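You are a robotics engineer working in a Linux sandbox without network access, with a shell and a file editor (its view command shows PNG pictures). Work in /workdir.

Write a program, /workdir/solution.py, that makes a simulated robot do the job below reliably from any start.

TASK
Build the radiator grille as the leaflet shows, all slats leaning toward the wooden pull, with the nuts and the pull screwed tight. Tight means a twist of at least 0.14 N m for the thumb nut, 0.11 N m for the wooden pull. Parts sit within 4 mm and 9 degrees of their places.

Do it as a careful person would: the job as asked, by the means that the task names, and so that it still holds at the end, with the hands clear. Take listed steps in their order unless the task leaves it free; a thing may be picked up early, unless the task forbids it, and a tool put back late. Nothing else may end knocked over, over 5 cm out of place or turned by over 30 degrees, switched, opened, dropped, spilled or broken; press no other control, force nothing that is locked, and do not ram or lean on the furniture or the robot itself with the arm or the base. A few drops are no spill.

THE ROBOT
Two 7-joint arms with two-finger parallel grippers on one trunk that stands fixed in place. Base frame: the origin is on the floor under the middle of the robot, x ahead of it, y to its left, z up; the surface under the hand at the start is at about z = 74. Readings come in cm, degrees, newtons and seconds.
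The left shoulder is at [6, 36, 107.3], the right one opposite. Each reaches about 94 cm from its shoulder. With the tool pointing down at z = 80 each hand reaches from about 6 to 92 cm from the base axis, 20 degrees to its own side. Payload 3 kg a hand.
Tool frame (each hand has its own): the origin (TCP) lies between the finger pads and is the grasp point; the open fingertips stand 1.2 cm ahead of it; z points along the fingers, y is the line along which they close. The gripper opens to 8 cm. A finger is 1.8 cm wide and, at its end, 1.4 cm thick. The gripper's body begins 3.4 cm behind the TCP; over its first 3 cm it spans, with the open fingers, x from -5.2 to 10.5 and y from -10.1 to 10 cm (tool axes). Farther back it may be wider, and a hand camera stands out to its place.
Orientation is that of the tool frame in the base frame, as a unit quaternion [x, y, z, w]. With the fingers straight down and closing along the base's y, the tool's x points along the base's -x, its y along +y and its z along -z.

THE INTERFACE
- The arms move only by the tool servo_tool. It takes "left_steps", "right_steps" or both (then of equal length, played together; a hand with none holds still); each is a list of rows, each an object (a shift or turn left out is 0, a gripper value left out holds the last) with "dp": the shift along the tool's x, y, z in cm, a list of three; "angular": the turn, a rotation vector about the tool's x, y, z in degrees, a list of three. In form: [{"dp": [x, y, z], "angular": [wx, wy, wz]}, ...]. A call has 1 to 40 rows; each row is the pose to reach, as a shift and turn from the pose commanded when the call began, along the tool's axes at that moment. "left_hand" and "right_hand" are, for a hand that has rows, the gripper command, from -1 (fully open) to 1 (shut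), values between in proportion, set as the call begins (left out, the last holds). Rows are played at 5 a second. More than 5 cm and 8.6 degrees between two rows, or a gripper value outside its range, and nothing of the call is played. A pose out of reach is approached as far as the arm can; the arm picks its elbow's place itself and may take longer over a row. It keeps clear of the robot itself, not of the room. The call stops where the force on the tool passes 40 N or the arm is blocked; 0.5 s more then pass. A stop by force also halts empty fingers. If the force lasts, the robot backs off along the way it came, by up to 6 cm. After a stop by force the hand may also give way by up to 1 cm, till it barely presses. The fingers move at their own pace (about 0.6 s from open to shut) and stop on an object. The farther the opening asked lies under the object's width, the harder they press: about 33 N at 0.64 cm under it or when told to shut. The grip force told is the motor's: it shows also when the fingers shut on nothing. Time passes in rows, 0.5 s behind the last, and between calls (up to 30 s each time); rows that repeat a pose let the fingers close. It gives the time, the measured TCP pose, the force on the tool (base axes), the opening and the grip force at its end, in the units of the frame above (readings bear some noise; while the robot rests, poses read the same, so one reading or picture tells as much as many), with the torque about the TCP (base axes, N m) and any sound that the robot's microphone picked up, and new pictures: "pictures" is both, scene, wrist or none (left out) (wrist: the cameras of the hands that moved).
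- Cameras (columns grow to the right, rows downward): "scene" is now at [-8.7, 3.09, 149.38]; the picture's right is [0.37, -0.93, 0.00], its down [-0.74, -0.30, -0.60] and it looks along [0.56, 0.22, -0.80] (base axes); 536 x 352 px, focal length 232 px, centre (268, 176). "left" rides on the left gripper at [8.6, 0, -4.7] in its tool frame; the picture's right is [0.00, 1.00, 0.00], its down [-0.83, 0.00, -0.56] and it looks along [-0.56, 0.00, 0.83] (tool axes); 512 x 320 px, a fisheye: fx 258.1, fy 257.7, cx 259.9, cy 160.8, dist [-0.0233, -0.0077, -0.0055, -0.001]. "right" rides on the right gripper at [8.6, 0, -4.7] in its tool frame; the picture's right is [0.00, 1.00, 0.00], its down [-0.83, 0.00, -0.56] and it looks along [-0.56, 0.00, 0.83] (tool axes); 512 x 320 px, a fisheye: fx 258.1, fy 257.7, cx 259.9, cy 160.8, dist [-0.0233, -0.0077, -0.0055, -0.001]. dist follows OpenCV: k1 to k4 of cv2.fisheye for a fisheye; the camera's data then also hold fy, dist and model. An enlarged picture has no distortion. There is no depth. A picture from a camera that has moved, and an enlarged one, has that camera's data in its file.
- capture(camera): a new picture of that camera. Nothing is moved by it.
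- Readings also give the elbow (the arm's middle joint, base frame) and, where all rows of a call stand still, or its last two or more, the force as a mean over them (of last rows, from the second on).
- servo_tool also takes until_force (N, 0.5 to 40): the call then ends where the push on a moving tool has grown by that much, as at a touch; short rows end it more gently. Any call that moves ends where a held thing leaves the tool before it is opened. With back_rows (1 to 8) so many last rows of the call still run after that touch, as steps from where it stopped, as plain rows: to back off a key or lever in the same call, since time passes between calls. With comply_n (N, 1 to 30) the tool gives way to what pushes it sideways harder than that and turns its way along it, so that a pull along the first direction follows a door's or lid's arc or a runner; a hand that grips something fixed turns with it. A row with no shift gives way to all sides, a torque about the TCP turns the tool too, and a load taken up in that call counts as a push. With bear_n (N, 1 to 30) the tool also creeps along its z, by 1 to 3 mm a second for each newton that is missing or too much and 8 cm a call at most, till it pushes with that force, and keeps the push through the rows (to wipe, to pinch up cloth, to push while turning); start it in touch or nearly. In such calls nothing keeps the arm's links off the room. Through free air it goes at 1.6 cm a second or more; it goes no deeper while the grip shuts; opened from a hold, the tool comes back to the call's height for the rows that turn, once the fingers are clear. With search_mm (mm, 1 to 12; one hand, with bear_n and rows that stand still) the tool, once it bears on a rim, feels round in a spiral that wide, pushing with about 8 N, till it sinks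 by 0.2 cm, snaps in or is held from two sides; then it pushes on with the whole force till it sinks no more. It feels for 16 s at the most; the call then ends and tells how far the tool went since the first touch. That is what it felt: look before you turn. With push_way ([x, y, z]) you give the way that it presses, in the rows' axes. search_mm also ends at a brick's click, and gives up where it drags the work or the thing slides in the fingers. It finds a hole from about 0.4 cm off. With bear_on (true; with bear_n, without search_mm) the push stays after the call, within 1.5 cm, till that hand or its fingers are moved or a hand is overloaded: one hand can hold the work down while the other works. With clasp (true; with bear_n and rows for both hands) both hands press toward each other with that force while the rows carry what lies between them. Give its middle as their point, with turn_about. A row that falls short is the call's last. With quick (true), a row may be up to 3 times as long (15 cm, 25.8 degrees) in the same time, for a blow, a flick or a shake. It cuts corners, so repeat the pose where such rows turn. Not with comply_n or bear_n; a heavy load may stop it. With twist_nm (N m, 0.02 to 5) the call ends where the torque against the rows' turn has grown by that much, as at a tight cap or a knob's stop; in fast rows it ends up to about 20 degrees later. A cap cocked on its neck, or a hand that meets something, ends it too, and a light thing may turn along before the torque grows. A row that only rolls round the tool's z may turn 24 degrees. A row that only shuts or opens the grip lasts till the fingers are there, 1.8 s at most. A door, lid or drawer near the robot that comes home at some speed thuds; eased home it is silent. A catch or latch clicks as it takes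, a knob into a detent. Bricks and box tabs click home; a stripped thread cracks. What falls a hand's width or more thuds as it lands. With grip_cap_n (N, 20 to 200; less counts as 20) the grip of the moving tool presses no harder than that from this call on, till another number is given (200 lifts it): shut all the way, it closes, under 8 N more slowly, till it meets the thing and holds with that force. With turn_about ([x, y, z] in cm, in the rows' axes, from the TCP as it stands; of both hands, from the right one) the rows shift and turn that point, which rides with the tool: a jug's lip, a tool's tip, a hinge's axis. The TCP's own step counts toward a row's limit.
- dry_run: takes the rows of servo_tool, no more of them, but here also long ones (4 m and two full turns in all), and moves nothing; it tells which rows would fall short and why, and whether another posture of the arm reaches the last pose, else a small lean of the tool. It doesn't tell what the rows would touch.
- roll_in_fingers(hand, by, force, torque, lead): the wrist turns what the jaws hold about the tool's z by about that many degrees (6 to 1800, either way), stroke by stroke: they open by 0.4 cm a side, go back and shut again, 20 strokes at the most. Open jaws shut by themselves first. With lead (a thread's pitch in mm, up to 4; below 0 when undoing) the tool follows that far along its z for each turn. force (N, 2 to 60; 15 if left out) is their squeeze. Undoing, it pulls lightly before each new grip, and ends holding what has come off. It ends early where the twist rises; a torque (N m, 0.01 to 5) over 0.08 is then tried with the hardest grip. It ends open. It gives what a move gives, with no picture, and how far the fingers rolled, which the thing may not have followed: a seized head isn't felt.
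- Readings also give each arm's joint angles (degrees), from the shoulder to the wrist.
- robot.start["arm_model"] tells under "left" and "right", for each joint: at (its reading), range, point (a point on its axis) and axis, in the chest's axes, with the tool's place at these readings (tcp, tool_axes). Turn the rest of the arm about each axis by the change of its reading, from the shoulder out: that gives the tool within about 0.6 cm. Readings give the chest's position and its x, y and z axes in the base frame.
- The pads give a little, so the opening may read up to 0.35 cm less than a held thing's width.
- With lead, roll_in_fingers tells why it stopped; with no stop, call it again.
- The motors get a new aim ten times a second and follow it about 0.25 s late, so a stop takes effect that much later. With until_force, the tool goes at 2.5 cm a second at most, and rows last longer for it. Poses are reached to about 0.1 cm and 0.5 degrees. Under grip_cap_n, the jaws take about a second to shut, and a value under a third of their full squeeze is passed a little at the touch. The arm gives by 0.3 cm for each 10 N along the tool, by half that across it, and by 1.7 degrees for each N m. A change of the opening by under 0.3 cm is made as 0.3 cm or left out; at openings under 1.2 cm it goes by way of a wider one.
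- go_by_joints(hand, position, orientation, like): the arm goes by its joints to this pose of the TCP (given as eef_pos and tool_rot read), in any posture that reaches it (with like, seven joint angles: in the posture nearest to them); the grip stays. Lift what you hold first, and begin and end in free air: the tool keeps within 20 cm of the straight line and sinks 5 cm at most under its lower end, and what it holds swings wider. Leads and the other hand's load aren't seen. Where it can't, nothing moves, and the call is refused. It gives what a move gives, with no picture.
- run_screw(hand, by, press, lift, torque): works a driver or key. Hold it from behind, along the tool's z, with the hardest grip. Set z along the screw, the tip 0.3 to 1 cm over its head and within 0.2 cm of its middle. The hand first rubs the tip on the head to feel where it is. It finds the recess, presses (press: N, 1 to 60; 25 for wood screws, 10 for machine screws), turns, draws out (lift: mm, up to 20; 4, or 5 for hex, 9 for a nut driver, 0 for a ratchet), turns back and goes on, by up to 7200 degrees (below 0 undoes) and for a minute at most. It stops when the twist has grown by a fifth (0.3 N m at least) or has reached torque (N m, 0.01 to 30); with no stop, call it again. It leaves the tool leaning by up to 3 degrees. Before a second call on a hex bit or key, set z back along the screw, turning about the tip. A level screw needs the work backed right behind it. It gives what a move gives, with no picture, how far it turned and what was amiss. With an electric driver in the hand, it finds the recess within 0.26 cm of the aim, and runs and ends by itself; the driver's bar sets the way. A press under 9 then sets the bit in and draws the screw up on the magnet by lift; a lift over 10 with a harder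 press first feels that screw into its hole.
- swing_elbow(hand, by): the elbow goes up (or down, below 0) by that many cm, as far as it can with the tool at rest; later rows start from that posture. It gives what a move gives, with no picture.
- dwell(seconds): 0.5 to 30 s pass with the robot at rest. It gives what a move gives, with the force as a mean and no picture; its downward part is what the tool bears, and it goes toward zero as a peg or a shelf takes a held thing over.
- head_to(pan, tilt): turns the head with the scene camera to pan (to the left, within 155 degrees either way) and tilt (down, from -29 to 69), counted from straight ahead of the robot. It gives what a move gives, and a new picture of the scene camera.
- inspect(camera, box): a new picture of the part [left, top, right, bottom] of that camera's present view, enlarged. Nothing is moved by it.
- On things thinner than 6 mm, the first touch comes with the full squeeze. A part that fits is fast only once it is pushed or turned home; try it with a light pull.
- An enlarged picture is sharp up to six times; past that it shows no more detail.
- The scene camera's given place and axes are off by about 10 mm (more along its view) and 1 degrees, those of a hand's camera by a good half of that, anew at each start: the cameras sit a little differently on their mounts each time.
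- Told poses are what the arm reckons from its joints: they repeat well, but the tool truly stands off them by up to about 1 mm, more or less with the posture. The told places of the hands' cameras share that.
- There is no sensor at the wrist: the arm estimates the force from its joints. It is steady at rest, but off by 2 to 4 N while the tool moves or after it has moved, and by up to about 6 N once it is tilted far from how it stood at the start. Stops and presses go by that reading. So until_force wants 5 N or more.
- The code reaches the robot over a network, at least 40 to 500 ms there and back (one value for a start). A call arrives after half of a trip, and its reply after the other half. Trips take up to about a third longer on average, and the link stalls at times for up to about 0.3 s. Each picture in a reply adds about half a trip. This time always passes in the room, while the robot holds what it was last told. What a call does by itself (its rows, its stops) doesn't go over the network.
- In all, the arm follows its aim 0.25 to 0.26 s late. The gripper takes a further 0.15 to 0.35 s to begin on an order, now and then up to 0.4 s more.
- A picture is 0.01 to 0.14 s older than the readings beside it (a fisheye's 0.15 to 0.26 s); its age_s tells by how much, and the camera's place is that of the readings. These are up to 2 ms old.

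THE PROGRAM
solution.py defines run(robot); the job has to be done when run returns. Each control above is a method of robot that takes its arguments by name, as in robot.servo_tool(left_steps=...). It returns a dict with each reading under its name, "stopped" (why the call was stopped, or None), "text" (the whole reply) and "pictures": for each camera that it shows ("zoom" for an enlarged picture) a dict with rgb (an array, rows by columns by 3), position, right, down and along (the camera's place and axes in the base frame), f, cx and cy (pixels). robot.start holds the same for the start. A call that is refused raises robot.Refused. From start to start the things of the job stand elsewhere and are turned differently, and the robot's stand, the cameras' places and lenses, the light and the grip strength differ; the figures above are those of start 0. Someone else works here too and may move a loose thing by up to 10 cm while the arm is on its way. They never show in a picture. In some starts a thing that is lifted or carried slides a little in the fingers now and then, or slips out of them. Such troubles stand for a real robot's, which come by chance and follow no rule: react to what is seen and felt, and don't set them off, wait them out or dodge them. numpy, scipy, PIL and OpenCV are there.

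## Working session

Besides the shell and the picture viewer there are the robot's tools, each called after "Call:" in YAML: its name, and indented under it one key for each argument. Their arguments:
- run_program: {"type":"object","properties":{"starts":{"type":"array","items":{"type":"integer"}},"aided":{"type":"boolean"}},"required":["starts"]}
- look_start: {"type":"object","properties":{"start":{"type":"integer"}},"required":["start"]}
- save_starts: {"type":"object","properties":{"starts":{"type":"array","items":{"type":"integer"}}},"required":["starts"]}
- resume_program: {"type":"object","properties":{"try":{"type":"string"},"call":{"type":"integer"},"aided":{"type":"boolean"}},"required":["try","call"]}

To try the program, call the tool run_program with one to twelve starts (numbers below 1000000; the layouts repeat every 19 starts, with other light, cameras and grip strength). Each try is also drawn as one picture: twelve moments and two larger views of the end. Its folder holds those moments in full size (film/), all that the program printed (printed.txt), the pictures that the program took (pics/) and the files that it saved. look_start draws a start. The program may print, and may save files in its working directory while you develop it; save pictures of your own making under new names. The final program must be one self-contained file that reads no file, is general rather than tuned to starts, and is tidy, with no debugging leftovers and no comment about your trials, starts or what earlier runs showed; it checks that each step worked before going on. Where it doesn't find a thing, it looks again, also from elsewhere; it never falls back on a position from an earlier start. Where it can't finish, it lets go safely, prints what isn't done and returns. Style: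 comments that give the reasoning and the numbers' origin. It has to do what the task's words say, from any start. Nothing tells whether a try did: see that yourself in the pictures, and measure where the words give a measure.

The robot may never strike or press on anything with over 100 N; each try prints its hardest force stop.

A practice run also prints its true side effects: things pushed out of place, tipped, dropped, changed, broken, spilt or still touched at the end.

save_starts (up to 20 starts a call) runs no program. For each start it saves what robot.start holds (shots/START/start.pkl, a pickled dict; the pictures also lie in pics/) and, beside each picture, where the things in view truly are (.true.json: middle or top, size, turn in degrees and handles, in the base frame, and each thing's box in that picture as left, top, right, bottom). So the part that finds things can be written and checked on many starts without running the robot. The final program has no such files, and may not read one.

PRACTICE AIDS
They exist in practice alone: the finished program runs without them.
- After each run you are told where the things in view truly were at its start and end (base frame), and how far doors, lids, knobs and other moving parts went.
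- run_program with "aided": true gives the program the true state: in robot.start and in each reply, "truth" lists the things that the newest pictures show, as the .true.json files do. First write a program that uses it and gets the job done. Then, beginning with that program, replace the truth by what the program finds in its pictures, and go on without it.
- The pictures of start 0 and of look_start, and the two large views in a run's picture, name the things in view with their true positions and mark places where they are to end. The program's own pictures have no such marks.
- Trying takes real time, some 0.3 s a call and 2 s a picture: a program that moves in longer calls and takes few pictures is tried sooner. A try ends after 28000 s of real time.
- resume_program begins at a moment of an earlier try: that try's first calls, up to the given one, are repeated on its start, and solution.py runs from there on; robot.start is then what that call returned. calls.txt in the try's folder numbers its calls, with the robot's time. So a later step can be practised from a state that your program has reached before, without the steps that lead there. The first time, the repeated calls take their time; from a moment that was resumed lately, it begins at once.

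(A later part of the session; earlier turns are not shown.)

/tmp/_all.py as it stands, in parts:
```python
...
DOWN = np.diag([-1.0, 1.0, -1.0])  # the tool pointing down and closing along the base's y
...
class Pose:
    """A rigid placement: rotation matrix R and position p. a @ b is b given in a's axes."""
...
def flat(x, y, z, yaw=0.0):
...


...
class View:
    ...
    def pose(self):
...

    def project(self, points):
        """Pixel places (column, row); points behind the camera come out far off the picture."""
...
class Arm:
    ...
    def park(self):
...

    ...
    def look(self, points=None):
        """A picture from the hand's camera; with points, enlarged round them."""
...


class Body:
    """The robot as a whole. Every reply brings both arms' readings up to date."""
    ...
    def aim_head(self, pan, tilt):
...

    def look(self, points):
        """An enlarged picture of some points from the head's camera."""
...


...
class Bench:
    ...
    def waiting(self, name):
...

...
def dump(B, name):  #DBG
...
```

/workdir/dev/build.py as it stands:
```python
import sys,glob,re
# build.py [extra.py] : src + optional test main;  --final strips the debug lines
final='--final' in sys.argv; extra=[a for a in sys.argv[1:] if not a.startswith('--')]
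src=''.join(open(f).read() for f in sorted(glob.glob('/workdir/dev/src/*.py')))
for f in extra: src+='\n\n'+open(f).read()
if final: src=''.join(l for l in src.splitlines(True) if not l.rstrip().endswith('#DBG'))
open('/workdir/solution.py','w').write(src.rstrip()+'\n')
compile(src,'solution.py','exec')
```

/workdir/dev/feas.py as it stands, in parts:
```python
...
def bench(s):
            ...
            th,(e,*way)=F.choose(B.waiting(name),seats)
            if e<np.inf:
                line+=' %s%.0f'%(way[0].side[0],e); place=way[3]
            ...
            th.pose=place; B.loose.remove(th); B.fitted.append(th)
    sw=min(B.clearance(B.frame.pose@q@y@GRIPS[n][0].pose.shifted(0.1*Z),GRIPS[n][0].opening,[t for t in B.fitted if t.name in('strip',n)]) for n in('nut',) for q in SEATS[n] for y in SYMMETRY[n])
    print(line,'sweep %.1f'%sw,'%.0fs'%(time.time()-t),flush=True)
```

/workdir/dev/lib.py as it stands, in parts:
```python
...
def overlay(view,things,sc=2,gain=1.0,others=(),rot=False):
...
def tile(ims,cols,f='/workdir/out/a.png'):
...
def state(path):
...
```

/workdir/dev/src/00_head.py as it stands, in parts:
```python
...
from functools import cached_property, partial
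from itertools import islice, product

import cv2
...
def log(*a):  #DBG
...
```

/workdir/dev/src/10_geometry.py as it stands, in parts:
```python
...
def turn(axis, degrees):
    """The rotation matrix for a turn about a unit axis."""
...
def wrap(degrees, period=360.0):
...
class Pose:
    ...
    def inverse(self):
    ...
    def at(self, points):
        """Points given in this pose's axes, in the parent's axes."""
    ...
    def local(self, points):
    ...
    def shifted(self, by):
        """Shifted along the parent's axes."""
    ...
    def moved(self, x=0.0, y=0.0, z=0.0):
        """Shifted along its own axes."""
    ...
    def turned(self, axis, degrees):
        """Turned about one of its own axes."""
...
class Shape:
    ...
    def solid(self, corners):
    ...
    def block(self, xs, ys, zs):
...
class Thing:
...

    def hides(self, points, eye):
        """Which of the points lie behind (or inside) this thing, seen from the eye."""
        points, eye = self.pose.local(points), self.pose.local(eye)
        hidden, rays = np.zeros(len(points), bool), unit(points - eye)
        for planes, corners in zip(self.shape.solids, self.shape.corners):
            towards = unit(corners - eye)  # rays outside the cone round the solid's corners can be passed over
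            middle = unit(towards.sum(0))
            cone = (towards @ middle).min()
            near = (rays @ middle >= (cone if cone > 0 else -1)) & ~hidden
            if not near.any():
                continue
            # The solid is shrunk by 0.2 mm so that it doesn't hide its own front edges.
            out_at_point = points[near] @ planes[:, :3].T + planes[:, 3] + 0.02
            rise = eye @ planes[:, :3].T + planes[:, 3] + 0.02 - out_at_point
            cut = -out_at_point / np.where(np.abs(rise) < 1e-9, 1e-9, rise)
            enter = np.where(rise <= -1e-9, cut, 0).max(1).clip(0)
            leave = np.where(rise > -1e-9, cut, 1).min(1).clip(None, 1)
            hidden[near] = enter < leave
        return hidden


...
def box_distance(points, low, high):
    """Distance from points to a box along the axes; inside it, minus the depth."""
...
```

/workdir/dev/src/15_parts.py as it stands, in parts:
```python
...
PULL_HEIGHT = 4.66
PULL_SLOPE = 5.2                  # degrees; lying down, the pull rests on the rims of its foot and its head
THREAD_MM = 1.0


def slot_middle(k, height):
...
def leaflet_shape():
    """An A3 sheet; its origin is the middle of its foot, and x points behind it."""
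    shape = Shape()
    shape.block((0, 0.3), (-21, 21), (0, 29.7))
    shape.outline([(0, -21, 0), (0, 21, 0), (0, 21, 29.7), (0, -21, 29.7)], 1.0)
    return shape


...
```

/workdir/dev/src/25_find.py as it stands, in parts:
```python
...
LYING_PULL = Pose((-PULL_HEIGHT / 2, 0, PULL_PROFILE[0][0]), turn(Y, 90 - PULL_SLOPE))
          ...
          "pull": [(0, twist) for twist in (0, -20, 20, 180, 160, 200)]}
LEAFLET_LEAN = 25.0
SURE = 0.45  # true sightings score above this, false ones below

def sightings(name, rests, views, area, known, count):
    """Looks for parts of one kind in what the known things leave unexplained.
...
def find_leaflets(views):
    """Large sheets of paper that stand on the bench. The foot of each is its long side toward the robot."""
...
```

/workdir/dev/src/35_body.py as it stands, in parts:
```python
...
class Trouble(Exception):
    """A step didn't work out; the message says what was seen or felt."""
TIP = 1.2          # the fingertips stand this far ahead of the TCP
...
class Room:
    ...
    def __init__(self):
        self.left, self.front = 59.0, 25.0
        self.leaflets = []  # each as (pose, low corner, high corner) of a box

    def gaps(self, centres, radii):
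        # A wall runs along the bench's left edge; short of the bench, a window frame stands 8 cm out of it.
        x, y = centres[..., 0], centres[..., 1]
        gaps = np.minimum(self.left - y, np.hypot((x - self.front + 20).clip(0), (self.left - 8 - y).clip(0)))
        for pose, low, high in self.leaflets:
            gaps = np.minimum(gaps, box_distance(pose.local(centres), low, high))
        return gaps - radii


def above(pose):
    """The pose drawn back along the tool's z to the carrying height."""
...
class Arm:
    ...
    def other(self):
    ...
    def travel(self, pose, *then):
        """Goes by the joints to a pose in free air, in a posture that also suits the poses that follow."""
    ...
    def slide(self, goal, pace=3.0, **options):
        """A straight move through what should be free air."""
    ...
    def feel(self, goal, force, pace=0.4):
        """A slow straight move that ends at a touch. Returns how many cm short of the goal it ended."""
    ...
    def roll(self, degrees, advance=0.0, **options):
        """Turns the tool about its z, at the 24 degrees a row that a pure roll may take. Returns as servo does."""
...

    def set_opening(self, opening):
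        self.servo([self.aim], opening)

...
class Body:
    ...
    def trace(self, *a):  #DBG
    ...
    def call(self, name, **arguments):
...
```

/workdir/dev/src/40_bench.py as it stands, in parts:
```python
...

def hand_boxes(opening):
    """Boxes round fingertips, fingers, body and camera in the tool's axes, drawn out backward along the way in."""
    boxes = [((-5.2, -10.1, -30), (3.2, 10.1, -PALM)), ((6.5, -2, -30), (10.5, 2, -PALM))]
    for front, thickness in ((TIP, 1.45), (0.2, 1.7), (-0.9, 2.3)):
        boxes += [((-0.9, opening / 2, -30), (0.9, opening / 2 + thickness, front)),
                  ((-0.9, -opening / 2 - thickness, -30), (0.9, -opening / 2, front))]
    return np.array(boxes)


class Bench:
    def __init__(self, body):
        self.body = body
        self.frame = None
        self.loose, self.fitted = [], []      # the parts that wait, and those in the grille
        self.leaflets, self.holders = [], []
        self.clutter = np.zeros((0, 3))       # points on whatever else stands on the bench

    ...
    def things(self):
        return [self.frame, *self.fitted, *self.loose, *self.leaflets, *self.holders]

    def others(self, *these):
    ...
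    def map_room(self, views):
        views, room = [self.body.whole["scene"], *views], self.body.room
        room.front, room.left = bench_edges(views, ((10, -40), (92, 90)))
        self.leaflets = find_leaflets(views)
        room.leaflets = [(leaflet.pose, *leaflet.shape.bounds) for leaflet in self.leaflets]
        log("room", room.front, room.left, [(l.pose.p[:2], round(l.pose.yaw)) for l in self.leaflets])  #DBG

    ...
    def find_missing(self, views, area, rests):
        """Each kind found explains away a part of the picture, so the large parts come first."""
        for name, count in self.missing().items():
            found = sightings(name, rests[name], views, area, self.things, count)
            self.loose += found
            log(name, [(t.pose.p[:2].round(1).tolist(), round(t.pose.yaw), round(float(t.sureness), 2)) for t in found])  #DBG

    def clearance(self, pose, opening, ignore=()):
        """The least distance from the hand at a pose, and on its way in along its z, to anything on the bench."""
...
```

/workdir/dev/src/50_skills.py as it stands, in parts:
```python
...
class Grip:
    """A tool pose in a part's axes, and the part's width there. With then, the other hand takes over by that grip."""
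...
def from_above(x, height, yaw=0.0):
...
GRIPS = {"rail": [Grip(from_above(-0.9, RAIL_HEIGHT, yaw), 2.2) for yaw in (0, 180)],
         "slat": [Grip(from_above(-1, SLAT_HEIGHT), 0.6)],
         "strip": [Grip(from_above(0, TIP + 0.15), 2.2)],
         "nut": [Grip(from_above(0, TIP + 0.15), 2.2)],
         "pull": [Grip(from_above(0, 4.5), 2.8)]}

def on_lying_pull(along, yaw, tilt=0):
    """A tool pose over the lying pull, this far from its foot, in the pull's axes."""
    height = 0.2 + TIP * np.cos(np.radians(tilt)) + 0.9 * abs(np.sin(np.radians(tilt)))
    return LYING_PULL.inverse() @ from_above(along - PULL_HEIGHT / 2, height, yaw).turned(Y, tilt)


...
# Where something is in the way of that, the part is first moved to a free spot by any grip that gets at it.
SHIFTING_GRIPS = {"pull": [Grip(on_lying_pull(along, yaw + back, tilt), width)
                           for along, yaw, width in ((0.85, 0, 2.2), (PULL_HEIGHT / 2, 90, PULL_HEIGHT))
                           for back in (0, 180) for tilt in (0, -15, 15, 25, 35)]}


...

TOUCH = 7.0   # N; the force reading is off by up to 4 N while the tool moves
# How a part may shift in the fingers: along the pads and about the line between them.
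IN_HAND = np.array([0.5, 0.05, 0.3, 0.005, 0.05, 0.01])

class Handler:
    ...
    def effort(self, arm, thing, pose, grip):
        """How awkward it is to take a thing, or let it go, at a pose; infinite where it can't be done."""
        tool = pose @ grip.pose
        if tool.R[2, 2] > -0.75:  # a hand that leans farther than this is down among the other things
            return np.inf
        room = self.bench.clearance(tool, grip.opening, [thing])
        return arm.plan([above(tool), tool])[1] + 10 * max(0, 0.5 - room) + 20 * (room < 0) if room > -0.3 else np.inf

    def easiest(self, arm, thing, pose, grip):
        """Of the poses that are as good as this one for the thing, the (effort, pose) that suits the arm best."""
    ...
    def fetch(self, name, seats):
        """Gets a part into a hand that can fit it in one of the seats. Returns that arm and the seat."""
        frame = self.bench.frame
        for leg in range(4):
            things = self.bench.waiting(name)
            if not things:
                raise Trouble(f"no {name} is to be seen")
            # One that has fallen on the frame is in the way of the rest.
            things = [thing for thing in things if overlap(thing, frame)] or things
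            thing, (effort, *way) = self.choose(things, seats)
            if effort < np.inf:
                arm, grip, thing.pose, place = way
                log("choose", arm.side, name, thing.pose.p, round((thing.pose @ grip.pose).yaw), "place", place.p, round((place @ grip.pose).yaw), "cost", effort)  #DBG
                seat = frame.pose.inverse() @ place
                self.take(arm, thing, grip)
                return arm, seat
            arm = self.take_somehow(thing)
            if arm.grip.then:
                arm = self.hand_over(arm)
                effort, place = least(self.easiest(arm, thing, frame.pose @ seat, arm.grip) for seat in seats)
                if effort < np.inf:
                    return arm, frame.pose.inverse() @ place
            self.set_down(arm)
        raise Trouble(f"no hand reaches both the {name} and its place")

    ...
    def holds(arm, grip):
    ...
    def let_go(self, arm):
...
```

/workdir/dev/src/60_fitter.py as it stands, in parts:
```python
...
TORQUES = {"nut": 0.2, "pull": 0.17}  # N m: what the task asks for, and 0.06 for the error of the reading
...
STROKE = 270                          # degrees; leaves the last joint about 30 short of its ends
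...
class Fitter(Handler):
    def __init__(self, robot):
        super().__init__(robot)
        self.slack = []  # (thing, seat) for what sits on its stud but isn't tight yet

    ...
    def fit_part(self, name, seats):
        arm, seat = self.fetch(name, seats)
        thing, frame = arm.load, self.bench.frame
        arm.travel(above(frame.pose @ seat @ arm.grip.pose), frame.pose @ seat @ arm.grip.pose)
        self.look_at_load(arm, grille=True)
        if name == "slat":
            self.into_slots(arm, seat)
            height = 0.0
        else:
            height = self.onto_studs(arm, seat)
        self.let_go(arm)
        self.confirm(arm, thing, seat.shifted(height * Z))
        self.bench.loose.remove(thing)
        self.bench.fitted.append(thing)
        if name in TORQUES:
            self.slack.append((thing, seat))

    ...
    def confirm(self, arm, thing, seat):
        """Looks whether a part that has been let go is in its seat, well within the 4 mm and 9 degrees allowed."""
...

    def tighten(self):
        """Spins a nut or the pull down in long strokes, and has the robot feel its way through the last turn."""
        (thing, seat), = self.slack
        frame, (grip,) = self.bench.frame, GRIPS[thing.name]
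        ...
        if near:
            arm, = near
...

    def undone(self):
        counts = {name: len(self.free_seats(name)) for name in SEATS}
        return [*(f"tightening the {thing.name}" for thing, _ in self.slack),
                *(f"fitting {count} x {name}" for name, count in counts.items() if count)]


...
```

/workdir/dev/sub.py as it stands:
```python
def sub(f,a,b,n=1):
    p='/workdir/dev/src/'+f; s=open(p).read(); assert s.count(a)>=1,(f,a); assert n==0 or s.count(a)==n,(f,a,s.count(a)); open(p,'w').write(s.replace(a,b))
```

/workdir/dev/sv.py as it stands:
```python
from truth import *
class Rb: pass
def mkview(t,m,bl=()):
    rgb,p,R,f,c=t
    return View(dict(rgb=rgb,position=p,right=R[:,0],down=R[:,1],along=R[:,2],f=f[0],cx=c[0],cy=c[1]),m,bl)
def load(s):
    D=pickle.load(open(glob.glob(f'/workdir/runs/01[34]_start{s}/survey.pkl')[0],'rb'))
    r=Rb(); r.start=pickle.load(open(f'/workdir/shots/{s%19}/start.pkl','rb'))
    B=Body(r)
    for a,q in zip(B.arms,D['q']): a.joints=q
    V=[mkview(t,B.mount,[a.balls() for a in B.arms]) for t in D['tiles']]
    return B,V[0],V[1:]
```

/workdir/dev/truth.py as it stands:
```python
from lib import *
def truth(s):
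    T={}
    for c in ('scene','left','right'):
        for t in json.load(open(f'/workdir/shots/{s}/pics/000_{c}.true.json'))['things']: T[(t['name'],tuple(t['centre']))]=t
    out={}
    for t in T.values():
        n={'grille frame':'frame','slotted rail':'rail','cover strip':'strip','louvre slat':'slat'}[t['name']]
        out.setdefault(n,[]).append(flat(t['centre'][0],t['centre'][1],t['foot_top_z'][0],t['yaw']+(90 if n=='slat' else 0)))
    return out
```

```bash
cd /workdir/dev; ./r <<'E'
os.chdir('/tmp')
from sv import load
for s in range(19,38):
    F=state(f'/workdir/out/bench{s}.pkl'); B=F.bench
    print(s,'nuts',[(t.pose.p[:2].round().astype(int).tolist(),round(float(t.sureness),2)) for t in B.waiting('nut')],'pull',[(t.pose.p[:2].round().astype(int).tolist(),round(float(t.sureness),2)) for t in B.waiting('pull')])
ims=[]
for s in (19,22,23,33):
    Bd,W,V=load(s); F=state(f'/workdir/out/bench{s}.pkl'); B=F.bench
    p,R,Bd.mount.bench_tint=pickle.load(open(f'/workdir/out/sm{s}.pkl','rb')); Bd.mount.pose=Pose(p,R)
    ims.append(overlay(V[2],B.waiting('nut')+B.waiting('pull'),1.3))
tile(ims,2)
E
```

```text
19 nuts [([33, -10], 0.89), ([56, -12], 0.87), ([38, -9], 0.82), ([85, 3], 0.8)] pull [([69, 9], 0.82)]
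20 nuts [([37, -22], 0.86), ([71, -20], 0.83), ([74, 0], 0.81), ([77, -16], 0.81)] pull [([50, -26], 0.84)]
21 nuts [([52, -14], 0.88), ([60, -14], 0.84), ([33, -12], 0.81), ([32, 6], 0.75)] pull [([43, -20], 0.82)]
22 nuts [([69, 13], 0.96), ([45, -30], 0.89), ([56, -27], 0.8), ([47, -25], 0.79)] pull [([78, -23], 0.83)]
23 nuts [([49, -20], 0.86), ([56, -20], 0.84), ([52, -25], 0.81), ([83, -10], 0.76)] pull [([75, -25], 0.83)]
24 nuts [([40, -26], 0.82), ([69, -26], 0.81), ([53, -23], 0.8), ([71, -31], 0.74)] pull [([59, -31], 0.83)]
25 nuts [([67, -19], 0.83), ([54, -21], 0.81), ([65, -26], 0.78), ([74, -26], 0.77)] pull [([59, -18], 0.79)]
26 nuts [([67, 21], 0.83), ([41, -18], 0.78), ([26, -17], 0.78), ([33, -14], 0.77)] pull [([50, -18], 0.83)]
27 nuts [([39, -27], 0.94), ([28, -27], 0.84), ([53, -26], 0.81), ([69, -24], 0.79)] pull [([65, -16], 0.87)]
28 nuts [([45, -18], 0.85), ([62, -16], 0.85), ([73, 3], 0.84), ([62, -22], 0.82)] pull [([38, -16], 0.9)]
29 nuts [([48, -25], 0.85), ([77, -19], 0.82), ([47, -31], 0.81), ([63, -24], 0.79)] pull [([57, -27], 0.84)]
30 nuts [([33, -30], 0.93), ([40, -30], 0.83), ([66, -28], 0.83), ([32, -19], 0.81)] pull [([59, -29], 0.81)]
31 nuts [([50, -20], 0.86), ([27, -25], 0.83), ([67, -17], 0.81), ([38, -19], 0.81)] pull [([73, -29], 0.74)]
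32 nuts [([51, -18], 0.86), ([56, -26], 0.84), ([76, -3], 0.8), ([59, -20], 0.78)] pull [([44, -18], 0.89)]
33 nuts [([51, -15], 0.85), ([45, -11], 0.85), ([81, 5], 0.78), ([45, -18], 0.78)] pull [([68, -21], 0.81)]
34 nuts [([46, -14], 0.84), ([36, -19], 0.83), ([58, -14], 0.81), ([74, -12], 0.78)] pull [([73, 13], 0.81)]
35 nuts [([34, 5], 0.85), ([36, -26], 0.82), ([56, -20], 0.78), ([34, -3], 0.78)] pull [([61, -25], 0.76)]
36 nuts [([45, -13], 0.84), ([76, -21], 0.81), ([68, -14], 0.79), ([81, -12], 0.79)] pull [([77, 14], 0.74)]
37 nuts [([49, -21], 0.84), ([67, -24], 0.82), ([36, -20], 0.81), ([78, -20], 0.75)] pull [([58, -24], 0.82)]
```

View /workdir/out/a.png

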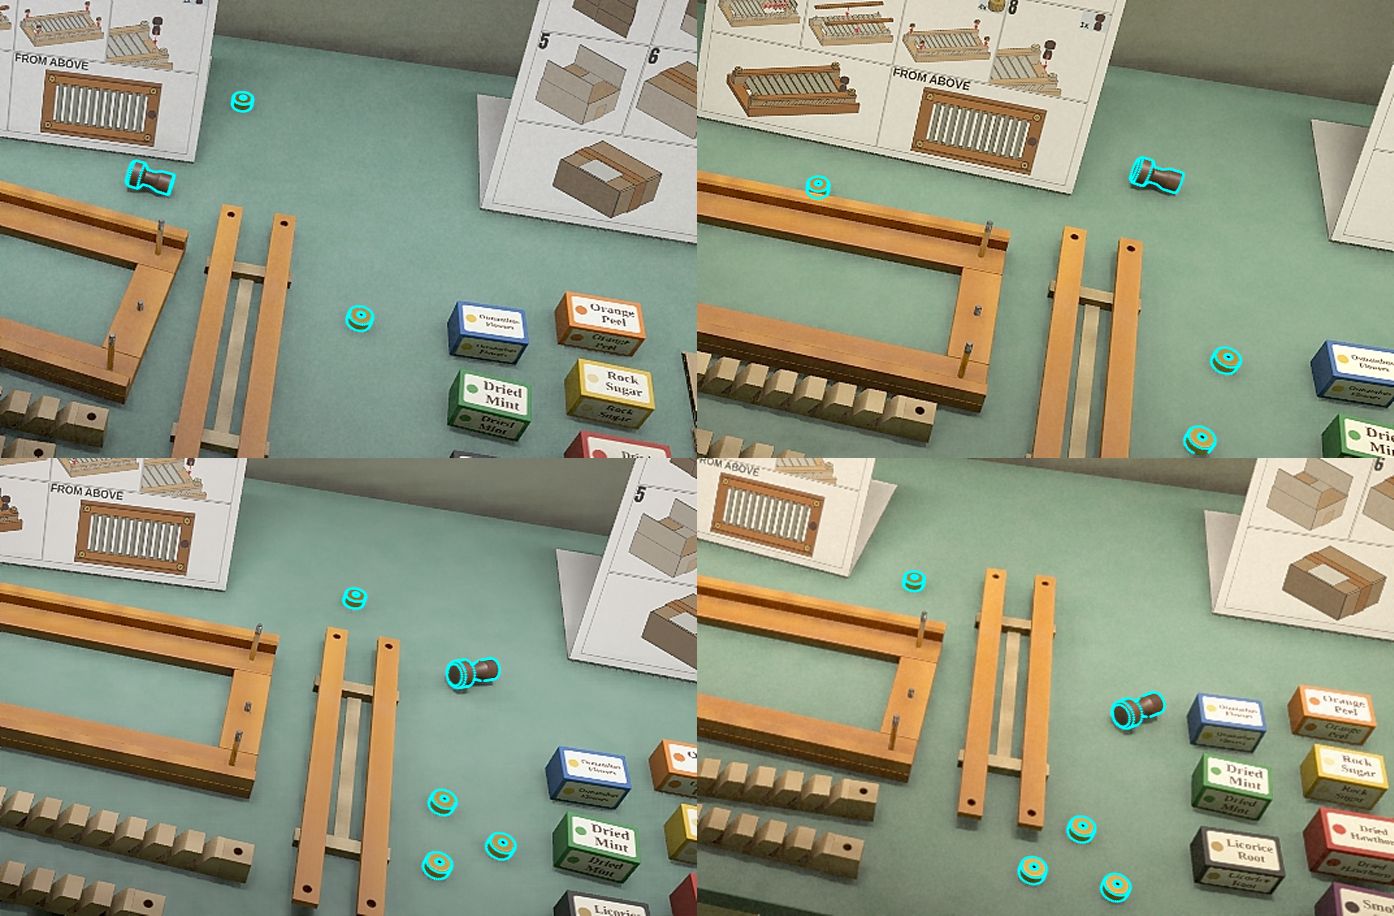

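```bash
cd /workdir/dev; python3 - <<'E'
from sub import sub
sub('15_parts.py','''    """An A3 sheet; its origin is the middle of its foot, and x points behind it."""
    shape = Shape()
    shape.block((0, 0.3), (-21, 21), (0, 29.7))
''','''    """An A3 sheet that stands as a tent with a second one; its origin is the middle of its foot, x points behind it."""
    shape = Shape()
    apex = np.radians(2 * LEAFLET_LEAN)
    section = [(0, 0), (0, 29.7), (29.7 * np.sin(apex), 29.7 * (1 - np.cos(apex)))]
    shape.solid([(x, y, z) for x, z in section for y in (-21, 21)])
''')
sub('15_parts.py','THREAD_MM = 1.0\n','THREAD_MM = 1.0\nLEAFLET_LEAN = 25.0\n')
sub('25_find.py','LEAFLET_LEAN = 25.0\n','')
sub('10_geometry.py','''    def hides(self, points, eye):
        """Which of the points lie behind''','''    def distance(self, points):
        """About how far points are from a thing of one solid, erring on the near side; inside it, minus the depth."""
        planes, = self.shape.solids
        beyond = self.pose.local(points) @ planes[:, :3].T + planes[:, 3]
        return np.linalg.norm(beyond.clip(0), axis=-1) + beyond.max(-1).clip(None, 0)

    def hides(self, points, eye):
        """Which of the points lie behind''')
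sub('35_body.py','''        self.leaflets = []  # each as (pose, low corner, high corner) of a box
''','''        self.leaflets = []
''')
sub('35_body.py','''        for pose, low, high in self.leaflets:
            gaps = np.minimum(gaps, box_distance(pose.local(centres), low, high))
''','''        for leaflet in self.leaflets:
            gaps = np.minimum(gaps, leaflet.distance(centres))
''')
sub('40_bench.py','''        self.leaflets, self.holders = [], []
''','''        self.holders = []                     # the slats' rack and the strips' stand
''')
sub('40_bench.py','*self.leaflets, *self.holders]','*self.body.room.leaflets, *self.holders]')
sub('40_bench.py','''        self.leaflets = find_leaflets(views)
        room.leaflets = [(leaflet.pose, *leaflet.shape.bounds) for leaflet in self.leaflets]
''','''        room.leaflets = find_leaflets(views)
''')
sub('40_bench.py','for l in self.leaflets])','for l in room.leaflets])')
sub('40_bench.py','''            found = sightings(name, rests[name], views, area, self.things, count)
            self.loose += found
''','''            found = sightings(name, rests[name], views, area, self.things, count + 2 * (name == "slat"))
            if name == "slat":  # other pale edges can pass for a slat, but they don't stand in the rack's row
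                row = in_a_row(self.waiting(name) + found)
                found = [slat for slat in found if slat in row]
            self.loose += found[:count]
''')
sub('40_bench.py','''def hand_boxes(opening):''','''def in_a_row(slats):
    """The largest set of these slats that stands side by side."""
    rows = [[other for other in slats if abs(wrap(other.pose.yaw - slat.pose.yaw, 180)) < 6
             and abs(slat.pose.local(other.pose.p)[0]) < 3] for slat in slats]
    return max(rows, key=len, default=[])


def hand_boxes(opening):''')
sub('50_skills.py','''def on_lying_pull(along, yaw, tilt=0):
    """A tool pose over the lying pull, this far from its foot, in the pull's axes."""
    height = 0.2 + TIP * np.cos(np.radians(tilt)) + 0.9 * abs(np.sin(np.radians(tilt)))
    return LYING_PULL.inverse() @ from_above(along - PULL_HEIGHT / 2, height, yaw).turned(Y, tilt)
''','''def down_to_the_bench(x, yaw, tilt=0):
    """A tool pose with the fingertips 2 mm over the bench; a tilt above 0 lifts the camera's side."""
    height = 0.2 + TIP * np.cos(np.radians(tilt)) + 0.9 * abs(np.sin(np.radians(tilt)))
    return from_above(x, height, yaw).turned(Y, tilt)


def on_lying_pull(along, yaw, tilt=0):
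    """The same over the lying pull, this far from its foot, in the pull's axes."""
    return LYING_PULL.inverse() @ down_to_the_bench(along - PULL_HEIGHT / 2, yaw, tilt)
''')
sub('50_skills.py','''SHIFTING_GRIPS = {"pull": [Grip(on_lying_pull(along, yaw + back, tilt), width)
                           for along, yaw, width in ((0.85, 0, 2.2), (PULL_HEIGHT / 2, 90, PULL_HEIGHT))
                           for back in (0, 180) for tilt in (0, -15, 15, 25, 35)]}
''','''TILTS = (0, -15, 12, 24, 35)
SHIFTING_GRIPS = {"nut": [Grip(down_to_the_bench(0, 0, tilt), 2.2) for tilt in TILTS],
                  "pull": [Grip(on_lying_pull(along, yaw + back, tilt), width)
                           for along, yaw, width in ((0.85, 0, 2.2), (PULL_HEIGHT / 2, 90, PULL_HEIGHT))
                           for back in (0, 180) for tilt in TILTS]}
''')
sub('50_skills.py','''            if effort < np.inf:
                arm, grip, thing.pose, place = way''','''            if effort < (CRAMPED if leg == 0 and name in SHIFTING_GRIPS else np.inf):
                arm, grip, thing.pose, place = way''')
sub('50_skills.py','''10 * max(0, 0.5 - room) + 20 * (room < 0) if room > -0.3 else np.inf''','''10 * max(0, 0.5 - room) + CRAMPED * (room < 0)''')
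sub('50_skills.py','''        room = self.bench.clearance(tool, grip.opening, [thing])
''','''        room = self.bench.clearance(tool, grip.opening, [thing])
        if room < -0.3:  # the hand's boxes are about that much larger than the hand
            return np.inf
''')
sub('50_skills.py','''TOUCH = 7.0   # N; the force reading is off by up to 4 N while the tool moves
''','''TOUCH = 7.0     # N; the force reading is off by up to 4 N while the tool moves
CRAMPED = 20.0  # the effort of a pose that is taken only where there is no other
''')
s=open('src/60_fitter.py').read()
a=s.index('    def tighten(self):'); b=s.index('    def undone(self):')
s=s[:a]+'''    def free_sweep(self, arm, goal, opening):
        """The widest range of turns from the goal that neither the last joint's ends nor the room stand in."""
        turns = arm.chain.limits[6].mean() - arm.joints[6] + np.arange(-STROKE / 2, STROKE / 2 + 1, 10)
        low_things = self.bench.others(*self.body.room.leaflets)
        free = [self.bench.clearance(goal.turned(Z, angle), opening, low_things) > 0.5 for angle in turns]
        runs = [list(run) for is_free, run in groupby(range(len(turns)), free.__getitem__) if is_free]
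        widest = max(runs, key=len, default=[])
        if len(widest) < 4:
            raise Trouble("there is no room to turn the hand")
        return turns[widest[0]], turns[widest[-1]]

    def tighten(self):
        """Spins a nut or the pull down in long strokes, and has the robot feel its way through the last turn."""
        (thing, seat, arm), = self.slack
        frame, (grip,) = self.bench.frame, GRIPS[thing.name]
        # The pads are long enough for the whole way down, so every stroke starts at the same height.
        goal = (self.easiest(arm, thing, frame.pose @ seat, grip)[1] @ grip.pose).shifted(0.1 * Z)
        arm.travel(above(goal), goal)
        first, last = self.free_sweep(arm, goal, grip.opening)
        goal, stroke = goal.turned(Z, first), last - first
        arm.roll(first)
        arm.set_opening(grip.opening)
        arm.slide(goal.moved(z=-3))
        if arm.feel(goal, TOUCH) > 0.3:
            raise Trouble(f"the fingers met something on the way down to the {thing.name}")
        pitch = THREAD_MM / 10
        turns = (frame.pose.local(thing.pose.p)[2] - seat.p[2]) / pitch
        log("  turns", turns, "stroke", stroke, self.body.clock)  #DBG
        for _ in range(int((turns - 1) * 360 / stroke)):
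            arm.set_opening(0)
            if not self.holds(arm, grip):
                raise Trouble(f"the fingers shut to {arm.opening} cm, which isn't the {thing.name}'s width")
            stopped = arm.roll(stroke, pitch * stroke / 360, twist_nm=0.25)
            arm.set_opening(grip.opening)
            arm.roll_back(goal)
            if stopped:
                break
        for _ in range(int(8 * 360 / min(stroke, 150))):
            reply = self.body.call("roll_in_fingers", hand=arm.side, by=float(min(stroke, 150)), force=15,
                                   torque=TORQUES[thing.name], lead=THREAD_MM)
            arm.aim = arm.pose
            self.body.trace("   rolled", arm.pose.p, arm.joints, reply["stopped"])  #DBG
            if "rose to the torque" in reply["text"]:
                break
            arm.roll_back(goal)
            arm.slide(goal)
        else:
            raise Trouble(f"the {thing.name} doesn't get tight")
        arm.grip = grip
        self.let_go(arm)
        self.confirm(arm, thing, seat)
        self.slack.clear()

'''+s[b:]
open('src/60_fitter.py','w').write(s)
sub('60_fitter.py','self.slack.append((thing, seat))','self.slack.append((thing, seat, arm))')
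sub('60_fitter.py','# (thing, seat) for what','# (thing, seat, arm) for what')
sub('60_fitter.py','for thing, _ in self.slack','for thing, *_ in self.slack')
sub('00_head.py','import islice,','import groupby, islice,')
sub('35_body.py','''    def set_opening(self, opening):''','''    def roll_back(self, start):
        """Undoes a roll to the right, of less than a full turn, and its advance."""
        self.roll(30 - (start.yaw - self.aim.yaw + 30) % 360, self.aim.local(start.p)[2])

    def set_opening(self, opening):''')
E
sed -i "s/B.clearance(B.frame.pose@q@y@GRIPS\[n\]\[0\].pose.shifted(0.1\*Z),GRIPS\[n\]\[0\].opening,\[t for t in B.fitted if t.name in('strip',n)\])/B.clearance(B.frame.pose@q@y@GRIPS[n][0].pose.shifted(0.1*Z),GRIPS[n][0].opening,B.others(*B.body.room.leaflets))/; s/if e<np.inf:/if e<(CRAMPED if name in SHIFTING_GRIPS else np.inf):/" feas.py
./r <<'E'
p=from_above(0,0).turned(Y,20); print('camera height at tilt 20',p.at((10,0,0)))
E
(python3 feas.py 19 20 21 22 23 24 25 26 27 28 > /tmp/f1.txt 2>&1 &  python3 feas.py 29 30 31 32 33 34 35 36 37 > /tmp/f2.txt 2>&1; wait); cat /tmp/f1.txt /tmp/f2.txt | sed 's/| slat[^|]*|/|/'
```

```text
camera height at tilt 20 [-9.397  0.     3.42 ]
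19 yaw -97 miss {} bad []  | rail r3 l6 | strip r2 l2 | nut l1 l1 l1 RELAY(inflG0)(inflS0)put[1, 999] | pull RELAY(inflG0)(1rS13)(inflT0)put[0, 0] sweep 3.0 19s
20 yaw -95 miss {} bad []  | rail r3 l3 | strip l2 l6 | nut r1 l1 r4 RELAY(inflG0)(inflS0)put[1, 999] | pull RELAY(inflG0)(0lS19)(0lT0)put[0, 0] sweep 3.0 18s
21 yaw -92 miss {'slat': 1} bad []  | rail r3 r3 | strip l2 r2 | nut l1 l1 r1 l1 | pull RELAY(inflG0)(0lS14)(0lT0)put[0, 0] sweep 3.0 18s
22 yaw -91 miss {} bad []  | rail r3 r28 | strip l2 l7 | nut l1 l1 r1 RELAY(inflG0)(0lS2)put[1, 999] | pull RELAY(inflG0)(0rS0)(0rT0)put[0, 0] sweep 3.0 18s
23 yaw -89 miss {} bad []  | rail r3 l3 | strip l2 r4 | nut l1 l1 l1 RELAY(inflG0)(0rS2)put[1, 999] | pull RELAY(inflG0)(0rS5)(0rT0)put[0, 0] sweep 2.4 19s
24 yaw 99 miss {} bad []  | rail r4 r4 | strip l2 l7 | nut l1 l1 r1 r1 | pull RELAY(inflG0)(0rS13)(0rT0)put[0, 999] sweep 0.8 14s
25 yaw -94 miss {} bad []  | rail r3 l3 | strip l2 r2 | nut l1 r1 r1 RELAY(1rG0)(0rS2)put[1, 999] | pull RELAY(inflG0)(0lS18)(0lT0)put[0, 0] sweep 3.0 16s
26 yaw -94 miss {} bad []  | rail r3 r3 | strip l2 r2 | nut l1 l1 l1 RELAY(inflG0)(1lS3)put[2, 999] | pull RELAY(inflG0)(0lS18)(0lT0)put[0, 0] sweep 3.0 15s
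27 yaw -88 miss {'slat': 2} bad []  | rail r3 r4 | strip l2 l3 | nut l1 r1 l1 l2 | pull RELAY(inflG0)(0lS0)(0lT0)put[0, 0] sweep 0.4 14s
28 yaw -89 miss {} bad []  | rail r3 l10 | strip l2 r7 | nut r1 l1 r1 l1 | pull RELAY(inflG0)(0lS2)(0lT0)put[0, 0] sweep 3.0 14s
29 yaw -81 miss {} bad []  | rail r3 r3 | strip l2 l7 | nut l1 l1 r1 r2 | pull RELAY(inflG0)(0rS7)(1rT0)put[0, 0] sweep 3.0 19s
30 yaw -84 miss {} bad []  | rail r3 r3 | strip l2 l2 | nut l1 l1 r1 l1 | pull RELAY(inflG0)(0rS12)(0rT0)put[0, 0] sweep 2.8 19s
31 yaw -91 miss {} bad []  | rail r3 r3 | strip l2 r7 | nut r1 l1 l1 l2 | pull RELAY(inflG0)(1rS6)(inflT0)put[0, 0] sweep 1.2 19s
32 yaw 89 miss {} bad []  | rail l4 l5 | strip l2 r2 | nut l1 r1 l1 r1 | pull RELAY(inflG0)(0lS18)(0lT0)put[0, 999] sweep 3.0 19s
33 yaw -92 miss {} bad []  | rail r3 l3 | strip l2 r5 | nut l1 l1 l1 RELAY(inflG0)(1lS3)put[1, 999] | pull RELAY(inflG0)(0rS19)(0rT0)put[0, 0] sweep 3.0 19s
34 yaw -88 miss {} bad []  | rail r6 l4 | strip l2 r5 | nut l1 r1 l1 l1 | pull RELAY(inflG0)(inflS0)(inflT0)put[0, 0] sweep 3.0 15s
35 yaw -97 miss {} bad []  | rail r3 r3 | strip l2 r7 | nut l1 l1 r1 l3 | pull RELAY(inflG0)(0rS17)(0rT0)put[0, 0] sweep -0.5 15s
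36 yaw -89 miss {} bad []  | rail r3 l3 | strip r2 l2 | nut r1 r1 l1 l1 | pull RELAY(inflG0)(3lS19)(inflT0)put[0, 0] sweep 3.0 15s
37 yaw -89 miss {} bad []  | rail r3 r3 | strip l2 r2 | nut r1 l1 r1 l1 | pull RELAY(inflG0)(0lS15)(0lT0)put[0, 0] sweep 3.0 15s
```

```bash
cd /workdir/dev; ./r <<'E'
os.chdir('/tmp')
from sv import load
ims=[]
for s,name,xy in ((19,'nut',(85,3)),(20,'nut',(74,0)),(34,'pull',(73,13)),(36,'pull',(77,14))):
    Bd,W,V=load(s); F=state(f'/workdir/out/bench{s}.pkl'); B=F.bench
    p,R,Bd.mount.bench_tint=pickle.load(open(f'/workdir/out/sm{s}.pkl','rb')); Bd.mount.pose=Pose(p,R)
    t=min(B.waiting(name),key=lambda t:np.hypot(*(t.pose.p[:2]-xy)))
    L=B.body.room.leaflets
    print(s,t.pose.p,'axis',t.pose.R[:,2],'frame',B.frame.pose.p,B.frame.pose.yaw,'in frame',B.frame.pose.local(t.pose.p),[(l.pose.p[:2].round(1).tolist(),round(l.pose.yaw),round(np.degrees(np.arccos(l.pose.R[2,2])),1)) for l in L], 'in leaflet',flat(*L[-1].pose.p,L[-1].pose.yaw).local(t.pose.p))
    v=V[2]; im=overlay(v,[t,*L],3); c=(v.project(t.pose.p)*3).astype(int).clip(300,1236); ims.append(im[c[1]-250:c[1]+250,c[0]-300:c[0]+300])
tile(ims,2)
E
cat > t7.py <<'E'
def run(robot):
    B=Body(robot); L,R=B.arms
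    for a in R,L: a.park()
    B.aim_head(0,40)
    L.set_opening(3)
    for yaw in (0,90,180):
        L.travel(flat(50,12,100,yaw)@Pose(R=DOWN))
        B.look(L.pose.at(list(product((-12,12),(-12,12),(-25,3)))))
        cam=Pose((50,-24,107),np.column_stack([X,-Z,Y]))
        R.travel(cam@R.told_camera.inverse())
        R.look(L.pose.at(list(product((-12,12),(-12,12),(-18,3)))))
        R.park()
E
cp src/60_fitter.py /tmp/; python3 build.py t7.py
```

```text
19 [85.269  3.205 74.   ] axis [0. 0. 1.] frame [53.7 25.5 74. ] -97.0 in frame [18.282 34.051  0.   ] [([74.5, -44.1], 0, np.float64(26.9)), ([73.8, 28.0], 2, np.float64(25.7))] in leaflet [ 10.522 -25.274  -0.   ]
20 [74.254  0.314 74.   ] axis [ 0. -0.  1.] frame [60.  16.5 74. ] -95.0 in frame [14.882 15.61   0.   ] [([79.3, -54.1], 0, np.float64(27.2)), ([78.7, 9.0], -3, np.float64(25.4))] in leaflet [-3.902 -8.924  0.   ]
34 [72.955 13.228 75.1  ] axis [0.747 0.659 0.091] frame [57.7 24.3 74. ] -88.0 in frame [11.598 14.86   1.1  ] [([75.9, -102.8], 2, np.float64(25.3)), ([80.0, -44.0], 0, np.float64(26.5)), ([80.9, 33.1], -4, np.float64(26.4))] in leaflet [ -6.677 -20.355   1.1  ]
36 [76.59  13.864 75.1  ] axis [0.204 0.975 0.091] frame [61.8 24.6 74. ] -89.99999999999999 in frame [10.736 14.79   1.1  ] [([82.6, -103.2], 4, np.float64(25.1)), ([85.3, -43.8], 0, np.float64(26.0)), ([83.0, 17.7], 3, np.float64(25.5))] in leaflet [-6.637 -3.506  1.1  ]
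```

View /workdir/out/a.png

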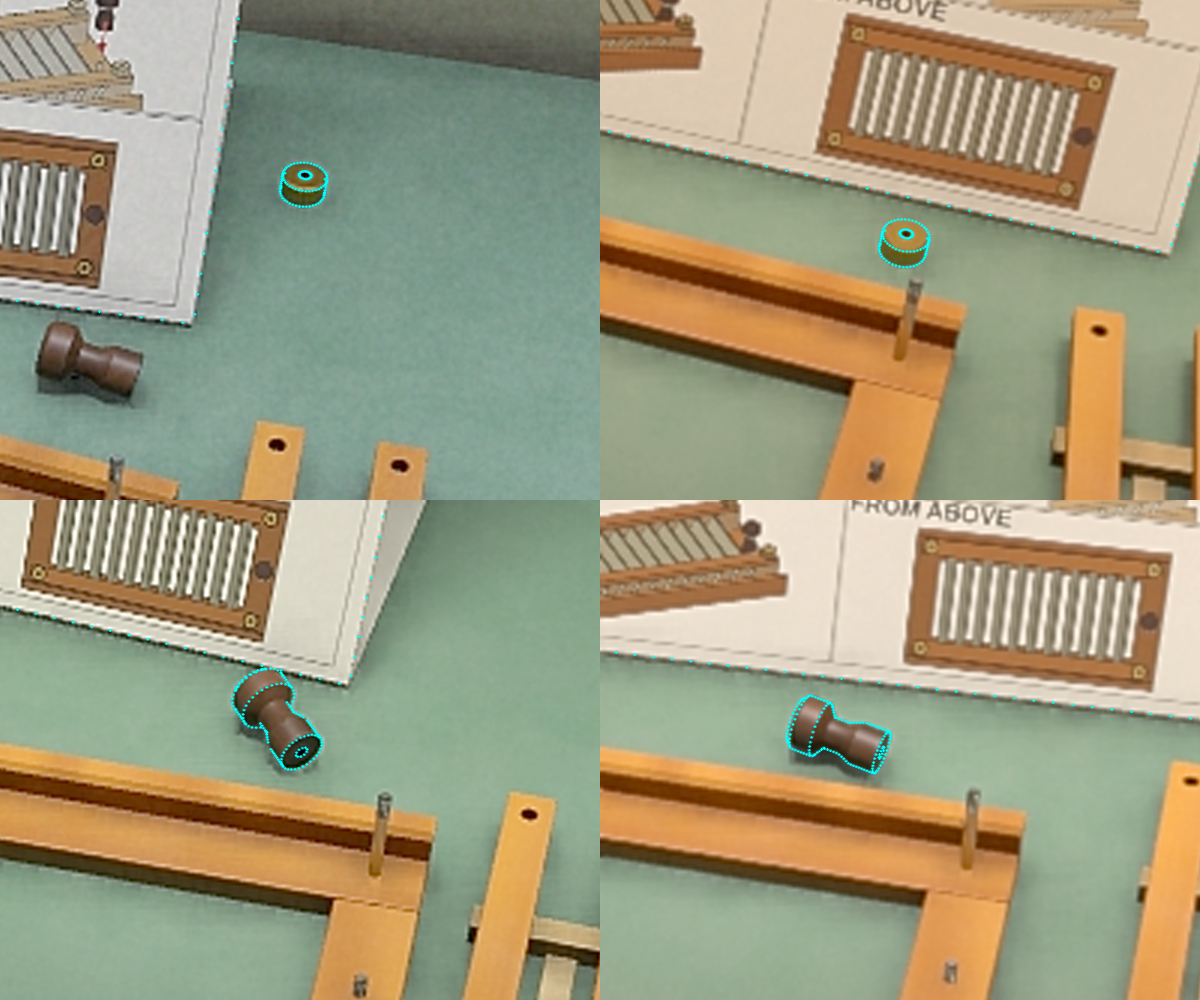

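Call:
run_program:
  starts: [3]

```text
start 3: the program crashed; ended at 10 s after 8 calls; force stops 0; side effects: none; picture: runs/023_start3/film.png
truly, at the start (base frame, cm): grille frame middle [55.3, 12.2, 77.1], turned -91.0 degrees; slotted rail middle [34.4, 10.4, 75.5], turned -91.0 degrees; cover strip middle [50.5, -12.1, 75.6], turned -2.0 degrees; slotted rail middle [42.2, 15.4, 75.5], turned -90.0 degrees; cover strip middle [50.3, -17.5, 75.6], turned -2.0 degrees; louvre slat middle [34.6, 42.7, 75.8], turned 8.0 degrees; louvre slat middle [37.5, 43.2, 75.8], turned 8.0 degrees; louvre slat middle [40.5, 43.6, 75.8], turned 8.0 degrees; louvre slat middle [43.5, 44.0, 75.8], turned 8.0 degrees; louvre slat middle [46.4, 44.4, 75.8], turned 8.0 degrees; louvre slat middle [49.4, 44.9, 75.8], turned 8.0 degrees; louvre slat middle [52.4, 45.3, 75.8], turned 8.0 degrees; louvre slat middle [55.4, 45.7, 75.8], turned 8.0 degrees; louvre slat middle [58.3, 46.2, 75.8], turned 8.0 degrees; louvre slat middle [61.3, 46.6, 75.8], turned 8.0 degrees; louvre slat middle [64.3, 47.0, 75.8], turned 8.0 degrees
truly, at the end (base frame, cm): grille frame middle [55.3, 12.2, 77.1], turned -91.0 degrees; slotted rail middle [34.4, 10.4, 75.5], turned -91.0 degrees; cover strip middle [50.5, -12.1, 75.6], turned -2.0 degrees; slotted rail middle [42.2, 15.4, 75.5], turned -90.0 degrees; cover strip middle [50.3, -17.5, 75.6], turned -2.0 degrees; louvre slat middle [34.6, 42.7, 75.8], turned 8.0 degrees; louvre slat middle [37.5, 43.2, 75.8], turned 8.0 degrees; louvre slat middle [40.5, 43.6, 75.8], turned 8.0 degrees; louvre slat middle [43.5, 44.0, 75.8], turned 8.0 degrees; louvre slat middle [46.4, 44.4, 75.8], turned 8.0 degrees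; louvre slat middle [49.4, 44.9, 75.8], turned 8.0 degrees; louvre slat middle [52.4, 45.3, 75.8], turned 8.0 degrees; louvre slat middle [55.4, 45.7, 75.8], turned 8.0 degrees; louvre slat middle [58.3, 46.2, 75.8], turned 8.0 degrees; louvre slat middle [61.3, 46.6, 75.8], turned 8.0 degrees; louvre slat middle [64.3, 47.0, 75.8], turned 8.0 degrees
Traceback (most recent call last):
  File "solution.py", line 1865, in run
    R.travel(cam@R.told_camera.inverse())
    ~~~~~~~~^^^^^^^^^^^^^^^^^^^^^^^^^^^^^
  File "solution.py", line 1009, in travel
    reply = self.body.call("go_by_joints", hand=self.side, position=stop.p.tolist(), like=joints.tolist(),
  File "solution.py", line 1113, in call
    raise Trouble(f"{name} was refused: {refusal}") from None
<run_path>.Trouble: go_by_joints was refused: it found no way there; nothing moved
```

```bash
cd /workdir/dev; cat > t7.py <<'E'
def run(robot):
    B=Body(robot); L,R=B.arms
    for a in R,L: a.park()
    B.aim_head(10,40)
    L.set_opening(3)
    out=[]
    for yaw,tilt in ((15,0),(15,-35),(105,0),(195,0),(195,35),(-75,0)):
        try:
            L.travel((flat(55,18,108,yaw)@Pose(R=DOWN)).turned(Y,tilt))
            B.look(L.pose.at(list(product((-11,11),(-11,11),(-16,2)))))
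            out.append((L.pose.p,L.pose.R))
        except Trouble as e: print(yaw,tilt,e)
    pickle.dump(out,open('poses.pkl','wb'))
E
python3 build.py t7.py
```

```text
(no output)
```

Call:
run_program:
  starts: [3]

```text
start 3: the program ran to its end; ended at 32 s after 22 calls; force stops 0; side effects: none; picture: runs/024_start3/film.png
truly, at the start (base frame, cm): grille frame middle [55.3, 12.2, 77.1], turned -91.0 degrees; slotted rail middle [34.4, 10.4, 75.5], turned -91.0 degrees; cover strip middle [50.5, -12.1, 75.6], turned -2.0 degrees; slotted rail middle [42.2, 15.4, 75.5], turned -90.0 degrees; cover strip middle [50.3, -17.5, 75.6], turned -2.0 degrees; louvre slat middle [34.6, 42.7, 75.8], turned 8.0 degrees; louvre slat middle [37.5, 43.2, 75.8], turned 8.0 degrees; louvre slat middle [40.5, 43.6, 75.8], turned 8.0 degrees; louvre slat middle [43.5, 44.0, 75.8], turned 8.0 degrees; louvre slat middle [46.4, 44.4, 75.8], turned 8.0 degrees; louvre slat middle [49.4, 44.9, 75.8], turned 8.0 degrees; louvre slat middle [52.4, 45.3, 75.8], turned 8.0 degrees; louvre slat middle [55.4, 45.7, 75.8], turned 8.0 degrees; louvre slat middle [58.3, 46.2, 75.8], turned 8.0 degrees; louvre slat middle [61.3, 46.6, 75.8], turned 8.0 degrees; louvre slat middle [64.3, 47.0, 75.8], turned 8.0 degrees
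truly, at the end (base frame, cm): grille frame middle [55.3, 12.2, 77.1], turned -91.0 degrees; slotted rail middle [34.4, 10.4, 75.5], turned -91.0 degrees; cover strip middle [50.5, -12.1, 75.6], turned -2.0 degrees; slotted rail middle [42.2, 15.4, 75.5], turned -90.0 degrees; cover strip middle [50.3, -17.5, 75.6], turned -2.0 degrees; louvre slat middle [34.6, 42.7, 75.8], turned 8.0 degrees; louvre slat middle [37.5, 43.2, 75.8], turned 8.0 degrees; louvre slat middle [40.5, 43.6, 75.8], turned 8.0 degrees; louvre slat middle [43.5, 44.0, 75.8], turned 8.0 degrees; louvre slat middle [46.4, 44.4, 75.8], turned 8.0 degrees; louvre slat middle [49.4, 44.9, 75.8], turned 8.0 degrees; louvre slat middle [52.4, 45.3, 75.8], turned 8.0 degrees; louvre slat middle [55.4, 45.7, 75.8], turned 8.0 degrees; louvre slat middle [58.3, 46.2, 75.8], turned 8.0 degrees; louvre slat middle [61.3, 46.6, 75.8], turned 8.0 degrees; louvre slat middle [64.3, 47.0, 75.8], turned 8.0 degrees
```

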